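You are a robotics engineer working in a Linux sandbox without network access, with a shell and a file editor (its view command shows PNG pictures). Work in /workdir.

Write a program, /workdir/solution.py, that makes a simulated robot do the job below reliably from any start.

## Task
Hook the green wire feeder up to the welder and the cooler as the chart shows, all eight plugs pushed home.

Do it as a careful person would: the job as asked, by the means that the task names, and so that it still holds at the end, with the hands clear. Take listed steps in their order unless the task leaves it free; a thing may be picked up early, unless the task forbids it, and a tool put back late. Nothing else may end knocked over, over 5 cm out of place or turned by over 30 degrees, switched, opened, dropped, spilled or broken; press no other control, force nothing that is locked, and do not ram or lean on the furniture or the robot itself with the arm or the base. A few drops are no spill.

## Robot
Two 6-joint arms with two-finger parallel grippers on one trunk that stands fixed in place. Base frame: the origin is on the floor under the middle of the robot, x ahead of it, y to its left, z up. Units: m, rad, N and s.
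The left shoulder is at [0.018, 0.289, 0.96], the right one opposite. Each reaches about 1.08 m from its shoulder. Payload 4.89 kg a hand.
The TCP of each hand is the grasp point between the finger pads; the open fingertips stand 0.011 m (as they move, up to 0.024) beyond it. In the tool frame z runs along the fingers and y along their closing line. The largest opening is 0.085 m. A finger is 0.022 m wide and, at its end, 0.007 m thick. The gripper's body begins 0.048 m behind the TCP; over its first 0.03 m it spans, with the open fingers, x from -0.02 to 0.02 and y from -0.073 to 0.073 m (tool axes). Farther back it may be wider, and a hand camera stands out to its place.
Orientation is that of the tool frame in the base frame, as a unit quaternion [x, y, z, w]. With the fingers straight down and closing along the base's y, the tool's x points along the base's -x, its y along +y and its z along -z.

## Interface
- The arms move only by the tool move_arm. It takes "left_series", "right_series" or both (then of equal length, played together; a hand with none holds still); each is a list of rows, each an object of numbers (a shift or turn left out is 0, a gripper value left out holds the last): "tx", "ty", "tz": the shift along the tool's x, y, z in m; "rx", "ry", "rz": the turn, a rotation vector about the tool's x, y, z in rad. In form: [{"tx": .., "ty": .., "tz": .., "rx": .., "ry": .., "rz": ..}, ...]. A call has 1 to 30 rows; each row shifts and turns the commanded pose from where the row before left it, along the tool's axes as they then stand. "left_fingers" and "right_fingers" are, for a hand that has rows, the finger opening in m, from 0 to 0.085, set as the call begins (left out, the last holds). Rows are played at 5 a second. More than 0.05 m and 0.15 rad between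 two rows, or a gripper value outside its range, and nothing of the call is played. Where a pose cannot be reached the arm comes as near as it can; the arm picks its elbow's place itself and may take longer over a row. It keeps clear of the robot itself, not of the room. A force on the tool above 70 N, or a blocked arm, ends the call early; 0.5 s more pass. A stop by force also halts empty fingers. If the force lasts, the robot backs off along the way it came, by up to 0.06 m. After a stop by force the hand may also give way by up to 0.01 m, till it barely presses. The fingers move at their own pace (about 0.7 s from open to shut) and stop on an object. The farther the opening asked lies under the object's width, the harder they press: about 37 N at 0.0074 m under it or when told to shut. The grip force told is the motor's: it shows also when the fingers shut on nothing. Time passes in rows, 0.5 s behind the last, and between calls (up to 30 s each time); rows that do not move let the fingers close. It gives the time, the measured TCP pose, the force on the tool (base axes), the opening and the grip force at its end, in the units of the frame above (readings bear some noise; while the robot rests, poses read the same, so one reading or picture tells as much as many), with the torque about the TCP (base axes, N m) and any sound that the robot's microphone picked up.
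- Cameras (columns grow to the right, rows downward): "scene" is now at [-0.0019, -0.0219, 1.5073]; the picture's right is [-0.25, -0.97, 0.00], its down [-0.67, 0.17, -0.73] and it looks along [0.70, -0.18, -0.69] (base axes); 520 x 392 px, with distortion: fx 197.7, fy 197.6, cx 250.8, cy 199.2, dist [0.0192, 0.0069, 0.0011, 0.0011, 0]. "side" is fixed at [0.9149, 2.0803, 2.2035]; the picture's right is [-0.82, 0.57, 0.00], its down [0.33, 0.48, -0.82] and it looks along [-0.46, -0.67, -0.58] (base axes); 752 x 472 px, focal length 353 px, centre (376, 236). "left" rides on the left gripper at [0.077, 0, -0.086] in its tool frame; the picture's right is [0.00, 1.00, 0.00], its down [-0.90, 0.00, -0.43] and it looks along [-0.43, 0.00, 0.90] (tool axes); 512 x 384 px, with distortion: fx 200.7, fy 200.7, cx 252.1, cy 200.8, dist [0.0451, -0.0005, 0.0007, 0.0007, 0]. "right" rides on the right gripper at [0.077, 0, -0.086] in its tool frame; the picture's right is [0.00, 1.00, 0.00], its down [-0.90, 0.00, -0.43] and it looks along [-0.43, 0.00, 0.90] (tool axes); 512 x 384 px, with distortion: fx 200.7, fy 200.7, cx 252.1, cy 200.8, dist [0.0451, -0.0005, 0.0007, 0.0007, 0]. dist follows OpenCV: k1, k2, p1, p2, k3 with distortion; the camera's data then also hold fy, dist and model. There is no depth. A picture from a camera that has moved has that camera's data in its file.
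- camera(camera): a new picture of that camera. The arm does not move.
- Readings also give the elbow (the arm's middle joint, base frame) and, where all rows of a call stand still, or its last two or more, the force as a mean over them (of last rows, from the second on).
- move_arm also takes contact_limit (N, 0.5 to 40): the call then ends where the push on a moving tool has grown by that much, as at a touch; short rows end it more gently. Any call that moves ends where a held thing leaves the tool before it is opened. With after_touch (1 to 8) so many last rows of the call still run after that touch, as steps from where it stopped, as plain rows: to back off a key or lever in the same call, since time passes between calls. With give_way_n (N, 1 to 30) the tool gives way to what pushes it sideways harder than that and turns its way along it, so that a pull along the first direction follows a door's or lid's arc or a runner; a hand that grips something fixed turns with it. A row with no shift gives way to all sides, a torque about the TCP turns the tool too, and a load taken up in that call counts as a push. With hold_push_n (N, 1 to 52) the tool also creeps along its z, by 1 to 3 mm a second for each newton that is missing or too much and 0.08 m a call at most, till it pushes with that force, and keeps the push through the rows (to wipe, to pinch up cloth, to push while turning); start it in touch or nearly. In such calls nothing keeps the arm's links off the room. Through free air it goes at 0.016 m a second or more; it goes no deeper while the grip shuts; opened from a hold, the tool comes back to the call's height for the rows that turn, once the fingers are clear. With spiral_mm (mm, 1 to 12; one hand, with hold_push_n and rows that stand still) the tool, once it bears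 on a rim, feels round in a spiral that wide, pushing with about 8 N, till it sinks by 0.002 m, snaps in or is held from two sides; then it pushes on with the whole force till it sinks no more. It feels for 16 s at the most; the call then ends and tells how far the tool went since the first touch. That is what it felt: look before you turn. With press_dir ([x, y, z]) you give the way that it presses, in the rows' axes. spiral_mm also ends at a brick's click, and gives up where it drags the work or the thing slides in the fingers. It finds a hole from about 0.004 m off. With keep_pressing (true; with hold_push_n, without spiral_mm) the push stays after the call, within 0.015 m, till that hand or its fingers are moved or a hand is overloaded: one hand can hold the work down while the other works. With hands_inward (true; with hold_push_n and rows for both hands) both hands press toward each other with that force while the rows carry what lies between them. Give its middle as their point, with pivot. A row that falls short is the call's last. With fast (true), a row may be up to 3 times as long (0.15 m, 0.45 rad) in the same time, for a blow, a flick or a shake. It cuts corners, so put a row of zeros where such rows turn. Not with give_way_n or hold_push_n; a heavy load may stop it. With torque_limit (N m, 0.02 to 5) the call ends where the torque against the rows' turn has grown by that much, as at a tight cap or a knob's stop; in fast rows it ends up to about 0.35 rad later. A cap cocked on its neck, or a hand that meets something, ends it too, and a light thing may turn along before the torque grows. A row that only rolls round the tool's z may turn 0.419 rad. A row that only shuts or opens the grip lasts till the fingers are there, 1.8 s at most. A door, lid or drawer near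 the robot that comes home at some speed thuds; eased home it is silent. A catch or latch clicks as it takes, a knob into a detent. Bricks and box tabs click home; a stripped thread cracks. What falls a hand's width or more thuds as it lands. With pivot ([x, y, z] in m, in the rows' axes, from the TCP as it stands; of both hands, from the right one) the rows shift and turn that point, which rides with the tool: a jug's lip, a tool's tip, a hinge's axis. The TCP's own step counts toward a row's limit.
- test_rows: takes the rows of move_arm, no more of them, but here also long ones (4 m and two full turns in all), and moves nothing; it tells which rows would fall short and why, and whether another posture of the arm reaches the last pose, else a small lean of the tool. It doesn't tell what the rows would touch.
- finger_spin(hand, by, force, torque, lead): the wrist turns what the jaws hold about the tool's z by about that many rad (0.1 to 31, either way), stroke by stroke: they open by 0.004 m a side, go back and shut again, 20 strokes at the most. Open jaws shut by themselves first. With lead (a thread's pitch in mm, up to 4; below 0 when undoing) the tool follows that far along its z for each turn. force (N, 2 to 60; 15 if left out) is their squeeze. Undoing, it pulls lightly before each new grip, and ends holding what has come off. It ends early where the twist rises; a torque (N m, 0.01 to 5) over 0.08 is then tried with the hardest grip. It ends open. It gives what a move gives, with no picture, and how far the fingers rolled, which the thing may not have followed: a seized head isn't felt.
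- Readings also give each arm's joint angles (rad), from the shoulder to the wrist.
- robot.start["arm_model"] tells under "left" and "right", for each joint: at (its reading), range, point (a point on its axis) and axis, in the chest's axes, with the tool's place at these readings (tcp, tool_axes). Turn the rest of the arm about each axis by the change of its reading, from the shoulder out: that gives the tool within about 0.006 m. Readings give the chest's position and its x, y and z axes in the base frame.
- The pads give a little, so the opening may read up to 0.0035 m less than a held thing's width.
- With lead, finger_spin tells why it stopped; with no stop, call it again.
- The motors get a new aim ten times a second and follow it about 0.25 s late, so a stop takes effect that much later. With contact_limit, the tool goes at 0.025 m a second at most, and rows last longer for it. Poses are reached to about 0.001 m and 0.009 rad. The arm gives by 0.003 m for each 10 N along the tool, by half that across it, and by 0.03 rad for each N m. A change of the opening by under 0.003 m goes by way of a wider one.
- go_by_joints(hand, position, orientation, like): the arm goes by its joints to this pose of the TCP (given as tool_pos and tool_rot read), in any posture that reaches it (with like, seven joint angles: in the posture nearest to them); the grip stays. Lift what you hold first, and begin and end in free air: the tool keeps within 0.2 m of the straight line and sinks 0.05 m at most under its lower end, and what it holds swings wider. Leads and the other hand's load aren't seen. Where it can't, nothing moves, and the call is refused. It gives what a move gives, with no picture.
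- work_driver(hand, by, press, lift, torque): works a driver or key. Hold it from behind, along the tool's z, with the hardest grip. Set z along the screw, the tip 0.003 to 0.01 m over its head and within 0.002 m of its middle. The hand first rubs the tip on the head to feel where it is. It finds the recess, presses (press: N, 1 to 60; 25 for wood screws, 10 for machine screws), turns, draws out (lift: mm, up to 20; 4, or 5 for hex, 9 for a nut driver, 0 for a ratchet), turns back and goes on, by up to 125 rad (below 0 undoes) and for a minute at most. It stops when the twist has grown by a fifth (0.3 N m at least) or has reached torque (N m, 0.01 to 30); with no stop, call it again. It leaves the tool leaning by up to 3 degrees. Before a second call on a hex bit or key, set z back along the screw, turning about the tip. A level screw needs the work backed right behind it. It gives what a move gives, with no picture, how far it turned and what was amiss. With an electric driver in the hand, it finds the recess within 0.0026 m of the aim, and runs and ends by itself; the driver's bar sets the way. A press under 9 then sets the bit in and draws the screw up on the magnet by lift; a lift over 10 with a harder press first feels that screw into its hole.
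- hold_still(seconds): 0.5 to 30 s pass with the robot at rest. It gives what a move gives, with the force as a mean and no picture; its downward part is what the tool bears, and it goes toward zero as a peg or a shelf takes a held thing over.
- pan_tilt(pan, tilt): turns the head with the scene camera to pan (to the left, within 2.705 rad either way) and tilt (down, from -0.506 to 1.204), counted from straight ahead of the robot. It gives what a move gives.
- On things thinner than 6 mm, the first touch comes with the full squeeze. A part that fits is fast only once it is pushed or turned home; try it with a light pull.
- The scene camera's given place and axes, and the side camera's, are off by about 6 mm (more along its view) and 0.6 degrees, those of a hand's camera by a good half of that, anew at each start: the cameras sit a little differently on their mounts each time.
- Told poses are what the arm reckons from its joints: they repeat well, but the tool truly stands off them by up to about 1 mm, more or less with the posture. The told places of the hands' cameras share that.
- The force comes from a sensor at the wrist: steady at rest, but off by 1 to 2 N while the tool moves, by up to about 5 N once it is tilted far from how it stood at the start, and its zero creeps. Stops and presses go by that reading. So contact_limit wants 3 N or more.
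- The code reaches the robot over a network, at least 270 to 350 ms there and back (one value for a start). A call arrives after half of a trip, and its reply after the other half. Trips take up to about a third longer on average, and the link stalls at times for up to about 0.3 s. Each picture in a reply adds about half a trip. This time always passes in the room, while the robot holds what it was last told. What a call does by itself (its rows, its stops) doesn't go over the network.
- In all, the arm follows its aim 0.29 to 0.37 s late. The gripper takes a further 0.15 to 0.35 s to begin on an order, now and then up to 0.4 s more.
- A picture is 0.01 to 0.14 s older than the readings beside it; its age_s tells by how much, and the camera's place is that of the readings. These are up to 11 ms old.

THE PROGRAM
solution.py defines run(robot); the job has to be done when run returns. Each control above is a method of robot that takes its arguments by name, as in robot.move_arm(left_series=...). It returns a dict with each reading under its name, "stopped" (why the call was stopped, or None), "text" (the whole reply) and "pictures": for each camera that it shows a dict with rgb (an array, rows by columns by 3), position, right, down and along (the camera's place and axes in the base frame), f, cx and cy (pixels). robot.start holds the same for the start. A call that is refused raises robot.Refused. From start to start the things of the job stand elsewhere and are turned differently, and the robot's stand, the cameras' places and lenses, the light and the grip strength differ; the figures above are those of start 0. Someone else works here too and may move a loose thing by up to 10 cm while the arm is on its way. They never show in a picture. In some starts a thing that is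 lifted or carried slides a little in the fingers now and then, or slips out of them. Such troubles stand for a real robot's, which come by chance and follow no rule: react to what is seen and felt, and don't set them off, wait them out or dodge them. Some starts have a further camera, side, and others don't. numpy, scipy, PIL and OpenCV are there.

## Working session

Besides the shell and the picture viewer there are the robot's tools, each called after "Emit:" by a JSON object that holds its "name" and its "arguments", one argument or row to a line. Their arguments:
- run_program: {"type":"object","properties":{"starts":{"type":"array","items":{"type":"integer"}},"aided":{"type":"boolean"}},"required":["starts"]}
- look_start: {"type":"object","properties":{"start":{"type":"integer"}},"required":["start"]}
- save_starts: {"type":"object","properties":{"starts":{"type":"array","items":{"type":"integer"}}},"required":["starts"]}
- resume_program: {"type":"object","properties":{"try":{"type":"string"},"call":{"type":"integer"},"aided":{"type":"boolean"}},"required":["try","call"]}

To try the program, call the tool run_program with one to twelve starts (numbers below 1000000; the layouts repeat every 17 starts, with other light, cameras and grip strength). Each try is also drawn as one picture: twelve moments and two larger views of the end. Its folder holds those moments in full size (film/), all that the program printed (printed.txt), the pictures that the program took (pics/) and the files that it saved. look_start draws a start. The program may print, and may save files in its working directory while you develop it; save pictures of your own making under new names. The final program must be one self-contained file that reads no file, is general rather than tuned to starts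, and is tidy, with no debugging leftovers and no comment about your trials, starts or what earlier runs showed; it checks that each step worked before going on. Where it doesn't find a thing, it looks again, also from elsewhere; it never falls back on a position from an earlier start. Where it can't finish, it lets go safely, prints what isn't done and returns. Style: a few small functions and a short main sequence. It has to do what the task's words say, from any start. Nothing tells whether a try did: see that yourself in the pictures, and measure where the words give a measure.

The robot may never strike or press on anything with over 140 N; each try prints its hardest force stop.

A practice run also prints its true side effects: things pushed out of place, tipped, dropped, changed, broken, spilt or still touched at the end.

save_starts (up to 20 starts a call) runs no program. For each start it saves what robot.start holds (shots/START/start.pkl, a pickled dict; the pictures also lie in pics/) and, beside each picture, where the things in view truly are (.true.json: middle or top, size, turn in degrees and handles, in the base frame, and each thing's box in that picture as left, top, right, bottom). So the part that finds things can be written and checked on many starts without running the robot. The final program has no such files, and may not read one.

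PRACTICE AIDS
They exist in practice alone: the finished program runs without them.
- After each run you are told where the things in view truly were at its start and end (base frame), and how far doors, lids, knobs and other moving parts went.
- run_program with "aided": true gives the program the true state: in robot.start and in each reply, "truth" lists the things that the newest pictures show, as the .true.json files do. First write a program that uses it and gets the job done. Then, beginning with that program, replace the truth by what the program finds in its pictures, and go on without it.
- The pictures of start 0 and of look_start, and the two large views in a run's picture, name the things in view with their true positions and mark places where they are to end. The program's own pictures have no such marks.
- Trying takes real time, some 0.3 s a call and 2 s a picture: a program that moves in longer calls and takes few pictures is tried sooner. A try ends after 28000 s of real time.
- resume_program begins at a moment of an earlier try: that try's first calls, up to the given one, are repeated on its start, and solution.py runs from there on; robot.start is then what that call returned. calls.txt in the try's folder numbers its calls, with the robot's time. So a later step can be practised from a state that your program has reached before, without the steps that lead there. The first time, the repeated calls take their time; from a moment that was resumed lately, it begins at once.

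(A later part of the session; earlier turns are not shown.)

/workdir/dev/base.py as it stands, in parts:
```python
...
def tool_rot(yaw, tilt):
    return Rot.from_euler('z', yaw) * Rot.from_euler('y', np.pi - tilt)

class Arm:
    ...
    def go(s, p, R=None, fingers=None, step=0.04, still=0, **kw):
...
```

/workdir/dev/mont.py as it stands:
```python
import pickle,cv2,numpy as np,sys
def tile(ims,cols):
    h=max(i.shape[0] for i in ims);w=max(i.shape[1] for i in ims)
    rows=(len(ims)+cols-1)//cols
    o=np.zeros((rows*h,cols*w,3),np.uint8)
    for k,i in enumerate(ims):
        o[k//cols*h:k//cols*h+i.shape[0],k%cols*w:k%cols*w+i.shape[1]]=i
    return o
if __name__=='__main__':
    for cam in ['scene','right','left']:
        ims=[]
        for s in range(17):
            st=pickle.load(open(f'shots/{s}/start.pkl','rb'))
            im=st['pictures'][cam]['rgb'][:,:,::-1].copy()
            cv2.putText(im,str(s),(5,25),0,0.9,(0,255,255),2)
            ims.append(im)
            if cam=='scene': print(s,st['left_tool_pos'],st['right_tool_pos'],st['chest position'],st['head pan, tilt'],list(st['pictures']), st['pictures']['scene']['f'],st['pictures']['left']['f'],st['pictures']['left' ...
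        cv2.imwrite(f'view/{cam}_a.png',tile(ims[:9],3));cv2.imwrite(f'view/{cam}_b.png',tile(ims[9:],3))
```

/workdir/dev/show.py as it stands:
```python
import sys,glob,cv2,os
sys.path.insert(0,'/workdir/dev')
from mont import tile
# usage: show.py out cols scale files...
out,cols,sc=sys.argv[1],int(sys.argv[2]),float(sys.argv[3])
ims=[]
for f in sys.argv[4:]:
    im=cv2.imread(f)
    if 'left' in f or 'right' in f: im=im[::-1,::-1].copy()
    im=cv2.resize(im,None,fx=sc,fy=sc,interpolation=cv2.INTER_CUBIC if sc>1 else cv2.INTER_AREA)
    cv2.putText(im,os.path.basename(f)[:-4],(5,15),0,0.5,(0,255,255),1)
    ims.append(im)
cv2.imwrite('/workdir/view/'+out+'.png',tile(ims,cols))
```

Emit:
{"name": "run_program", "arguments": {
  "starts": [0],
  "aided": true
}}

```text
start 0: the program ran to its end; ended at 50 s after 36 calls; force stops 0; side effects: none; picture: runs/004_start0/film.png
truly, at the start (base frame, m): black power lead middle [0.675, -0.314, 0.747]; black plug middle [0.758, -0.246, 0.752], turned -85.0 degrees; black plug middle [0.768, -0.366, 0.752], turned -85.0 degrees; yellow control lead middle [0.678, -0.352, 0.744]; yellow plug middle [0.758, -0.189, 0.749], turned -72.0 degrees; yellow plug middle [0.838, -0.436, 0.749], turned -72.0 degrees; blue hose middle [0.688, 0.086, 0.745]; blue plug middle [0.774, 0.149, 0.748], turned -88.0 degrees; blue plug middle [0.778, 0.029, 0.748], turned -88.0 degrees; red hose middle [0.655, 0.047, 0.745]; red plug middle [0.752, 0.196, 0.748], turned -78.0 degrees; red plug middle [0.804, -0.048, 0.748], turned -78.0 degrees
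truly, at the end (base frame, m): black power lead middle [0.758, -0.254, 0.771]; black plug middle [0.872, -0.206, 0.801], turned -91.0 degrees; black plug middle [0.796, -0.366, 0.752], turned -130.0 degrees; yellow control lead middle [0.678, -0.352, 0.744]; yellow plug middle [0.758, -0.189, 0.749], turned -72.0 degrees; yellow plug middle [0.838, -0.436, 0.749], turned -72.0 degrees; blue hose middle [0.688, 0.086, 0.745]; blue plug middle [0.774, 0.149, 0.748], turned -88.0 degrees; blue plug middle [0.778, 0.029, 0.748], turned -88.0 degrees; red hose middle [0.655, 0.047, 0.745]; red plug middle [0.752, 0.196, 0.748], turned -78.0 degrees; red plug middle [0.804, -0.048, 0.748], turned -78.0 degrees; red inverter welder middle [1.054, -0.403, 0.851], turned -97.0 degrees; green wire feeder middle [1.057, -0.105, 0.841], turned -90.0 degrees; grey water cooler middle [1.06, 0.151, 0.835], turned -90.0 degrees
, -90.0, 87)]
right go [ 0.8139 -0.2127  0.8179] -> [ 0.814  -0.2124  0.8178] rot err 0.0071 F [ 0.  -1.1 -2.1] gap 0.0248 None [] 23.2
[([0.826, -0.213, 0.804], -90.0, 90), ([0.773, -0.36, 0.752], -116.0, 88)]
right go [ 0.8359 -0.2127  0.8179] -> [ 0.8364 -0.2127  0.8178] rot err 0.0071 F [ 0.4 -0.8 -2. ] gap 0.0248 None [] 25.8
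[([0.848, -0.213, 0.804], -90.0, 90), ([0.792, -0.368, 0.752], -122.0, 89)]
right go [ 0.8609 -0.2127  0.8179] -> [ 0.8439 -0.2123  0.8177] rot err 0.0071 F [-0.6 -0.8 -1.4] gap 0.0248 stopped in row 7 (right hand): the force on the tool changed by as much as was asked; the commanded pose now lies on the row's line, as far along as the tool got [] 29.1
   TEXT: clock: 29.1 | right_tool_pos: [0.8439, -0.2123, 0.8177] | right_contact_force: [-0.6, -0.8, -1.4] | right_wrist_torque: [0.17, -0.02, 0.02] | right_finger_gap: 0.0248 | right_gripper_force: 37.0 | stopped in row 7 (right hand): the force on the tool changed by as much as was asked; the commanded pose now lies on the row's line, as far along as the tool got
[([0.856, -0.213, 0.804], -90.0, 90), ([0.792, -0.368, 0.752], -124.0, 89)]
   TEXT: clock: 40.1 | right_tool_pos: [0.8606, -0.2066, 0.8182] | right_contact_force: [-3.1, -0.8, -2.0] | right_mean force: [-8.84, -1.1, -0.8] | right_wrist_torque: [0.15, -0.19, 0.04] | right_finger_gap: 0.0248 | right_gripper_force: 36.3 | the right tool went since the first touch: [0.0164, 0.0055, 0.0004] | heard: snap | stopped in row 3 (right hand): it sank and bears again, or is held from two sides; the commanded pose is now the measured one
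[([0.872, -0.207, 0.804], -90.0, 87), ([0.795, -0.367, 0.753], -130.0, 85)]
right go [ 0.8606 -0.2066  0.8182] -> [ 0.8607 -0.2067  0.8181] rot err 0.0081 F [-0.1 -0.9 -1.1] gap 0.0456 None [] 43.7
   TEXT: clock: 43.7 | right_tool_pos: [0.8607, -0.2067, 0.8181] | right_contact_force: [-0.1, -0.9, -1.1] | right_mean force: [-0.15, -0.89, -1.18] | right_wrist_torque: [0.11, -0.08, 0.06] | right_finger_gap: 0.0456 | right_gripper_force: 0.2
[([0.872, -0.206, 0.801], -91.0, 91), ([0.796, -0.366, 0.752], -130.0, 90)]
right go [ 0.8406 -0.2066  0.8782] -> [ 0.8408 -0.2069  0.8784] rot err 0.0083 F [ 0.1 -0.6 -0.3] gap 0.0456 None [] 46.1
[([0.872, -0.206, 0.801], -91.0, 91), ([0.796, -0.366, 0.752], -130.0, 90)]
right go [ 0.797 -0.3    0.894] -> [ 0.7976 -0.3004  0.8946] rot err 0.0072 F [-0.3 -0.2 -0.3] gap 0.0853 None [] 48.8
[([0.872, -0.206, 0.801], -91.0, 91), ([0.796, -0.366, 0.752], -130.0, 90)]
```

```bash
cd /workdir; head -14 runs/004_start0/printed.txt | cut -c1-400; python3 dev/show.py a 4 0.8 $(ls runs/004_start0/pics/*_{right,left}.png | sort| tail -n +5 | head -20)
```

```text
left go [ 0.76   -0.1153  0.9136] -> [ 0.7599 -0.1157  0.9142] rot err 0.0043 F [-1.   0.5  0.9] gap 0.0853 None [] 3.8
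right go [ 0.7459 -0.2471  0.8279] -> [ 0.7458 -0.2471  0.8283] rot err 0.0015 F [ 0.1 -0.8 -0.6] gap 0.0452 None [] 6.9
[([0.758, -0.246, 0.752], -85.0, 90), ([0.768, -0.366, 0.752], -85.0, 90)]
right go [ 0.7459 -0.2471  0.7729] -> [ 0.7464 -0.2468  0.773 ] rot err 0.0022 F [ 0.5 -0.8 -0.5] gap 0.0452 None [] 9.2
right go [ 0.7459 -0.2471  0.7479] -> [ 0.7456 -0.247   0.7645] rot err 0.0015 F [ 0.5 -1.2  0.3] gap 0.0452 stopped in row 7 (right hand): the force on the tool changed by as much as was asked; the commanded pose now lies on the row's line, as far along as the tool got [] 11.4
   TEXT: clock: 11.4 | right_tool_pos: [0.7456, -0.247, 0.7645] | right_contact_force: [0.5, -1.2, 0.3] | right_wrist_torque: [0.15, 0.08, 0.09] | right_finger_gap: 0.0452 | right_gripper_force: 0.2 | stopped in row 7 (right hand): the force on the tool changed by as much as was asked; the commanded pose now lies on the row's line, as far along as the tool got
right go [ 0.7456 -0.247   0.7665] -> [ 0.7455 -0.2471  0.7665] rot err 0.002 F [ 0.8 -0.8 -1.1] gap 0.0452 None [] 12.9
[([0.758, -0.246, 0.752], -85.0, 90), ([0.768, -0.366, 0.752], -85.0, 90)]
tip in tool [-4.02929650e-02  8.30840143e-05  3.43278248e-02]
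right go [ 0.7456 -0.247   0.7665] -> [ 0.7455 -0.2472  0.7666] rot err 0.002 F [ 0.9 -1.4 -0.6] gap 0.0248 None [] 16.6
   TEXT: clock: 16.6 | right_tool_pos: [0.7455, -0.2472, 0.7666] | right_contact_force: [0.9, -1.4, -0.6] | right_mean force: [0.72, -1.08, -0.82] | right_wrist_torque: [0.14, 0.03, 0.08] | right_finger_gap: 0.0248 | right_gripper_force: 36.8
[([0.758, -0.246, 0.752], -85.0, 90), ([0.768, -0.366, 0.752], -85.0, 90)]
right go [ 0.7456 -0.247   0.8185] -> [ 0.7458 -0.2469  0.818 ] rot err 0.0028 F [ 0.7 -0.8 -2.2] gap 0.0248 None [] 19.7
[([0.758, -0.246, 0.804], -85.0, 90), ([0.769, -0.369, 0.753], -90.0, 87)]
```

View /workdir/view/a.png

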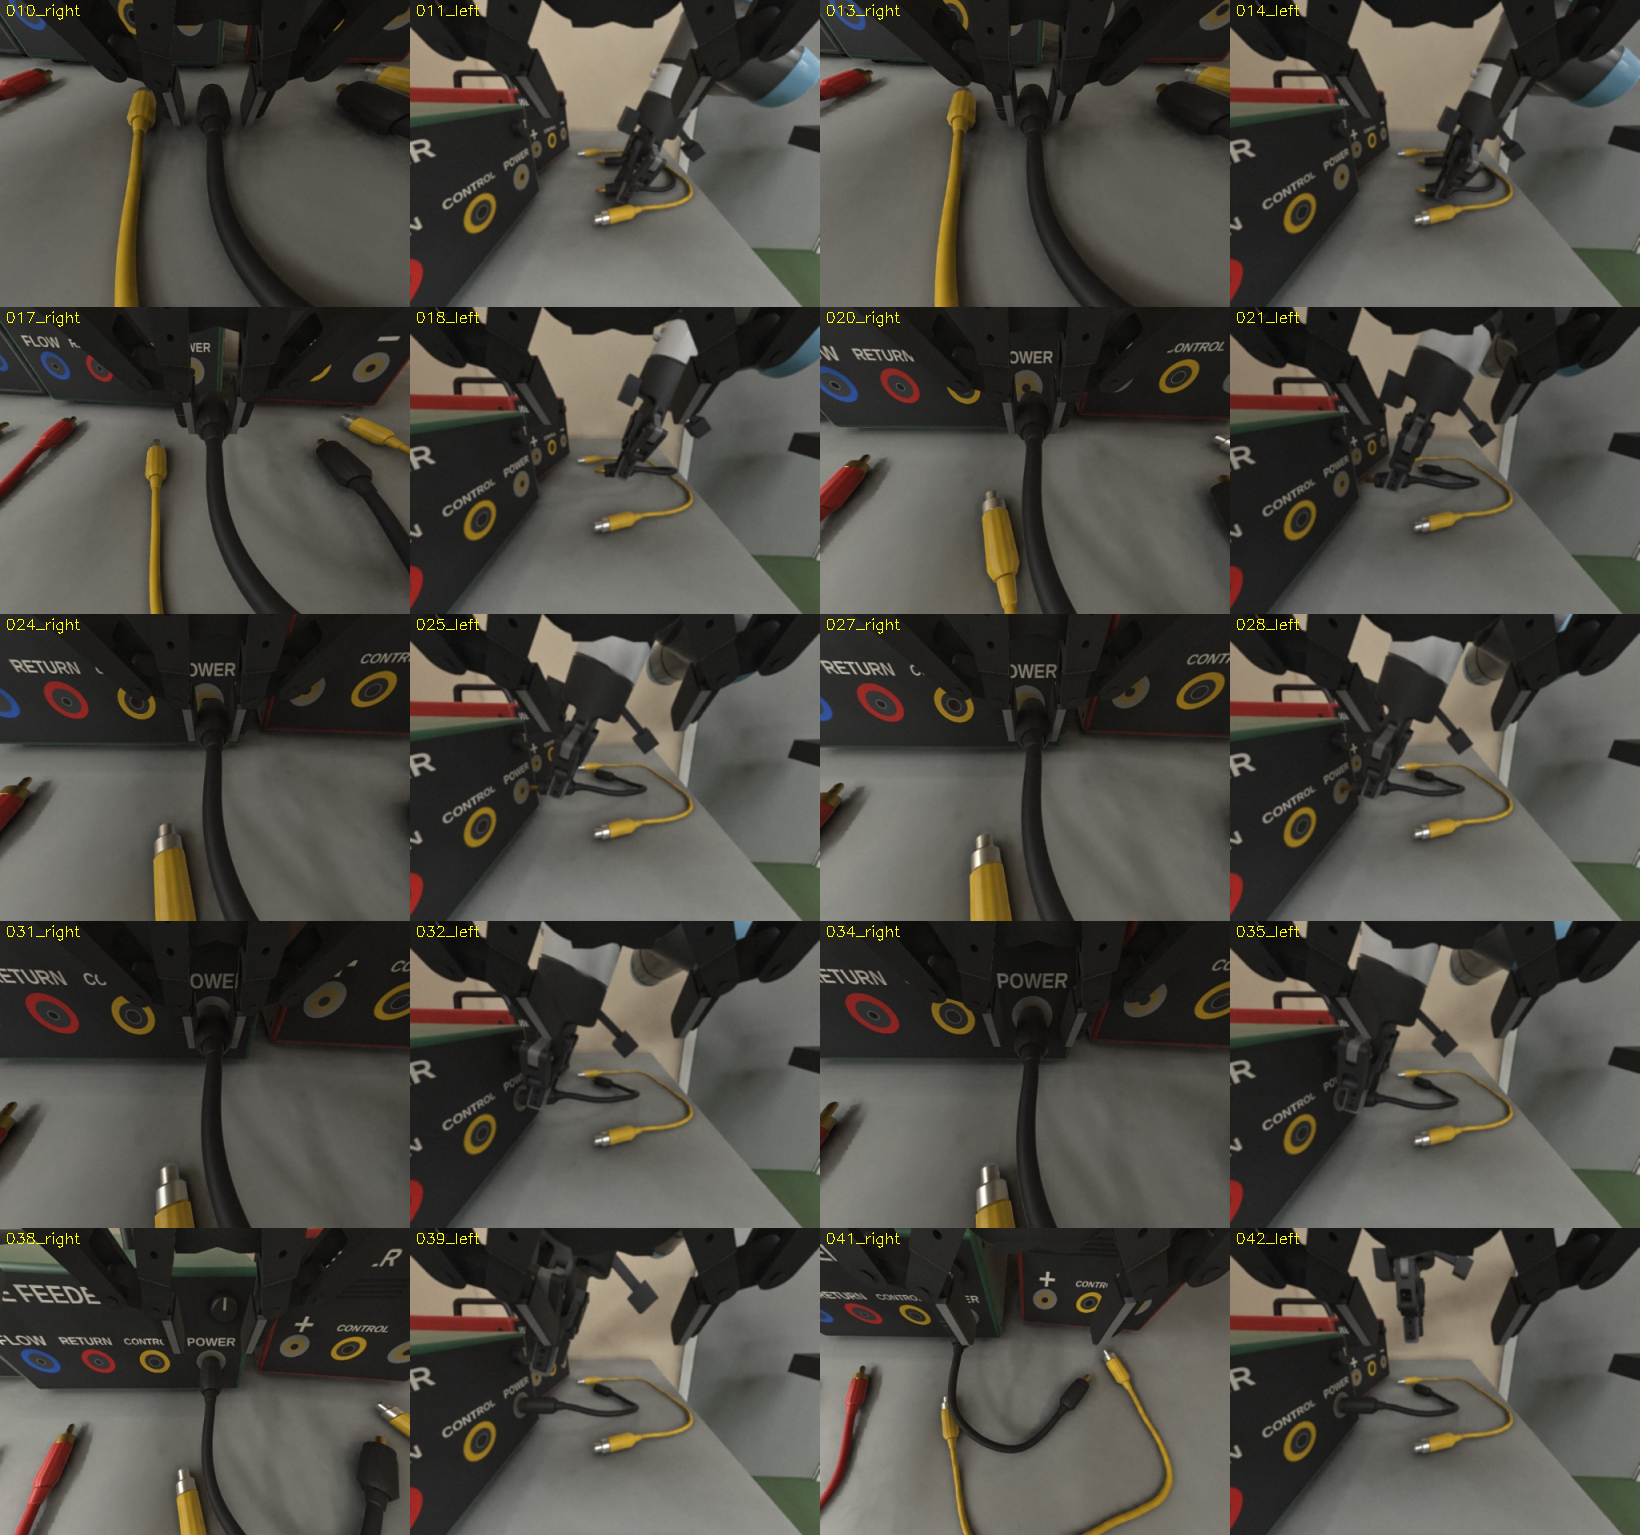

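```bash
cd /workdir; cat dev/base.py > solution.py; cat >> solution.py <<'E'
def run(robot):
    L, R = Arm(robot,'left'), Arm(robot,'right')
    d = np.radians
    for A,y in ((L,0.32),(R,-0.62)):
        A.go([0.70,y,0.86],tool_rot(0,d(-15)))
        for g in (0.085,0.05,0.02):
            A.go(A.cp,fingers=g,still=5); r=robot.camera(camera=A.hand)
            pickle.dump((r['pictures'][A.hand],A.pos,A.rot.as_quat(),A.gap),open(f'cal_{A.hand}_{g}.pkl','wb'))
E
```

```text
(no output)
```

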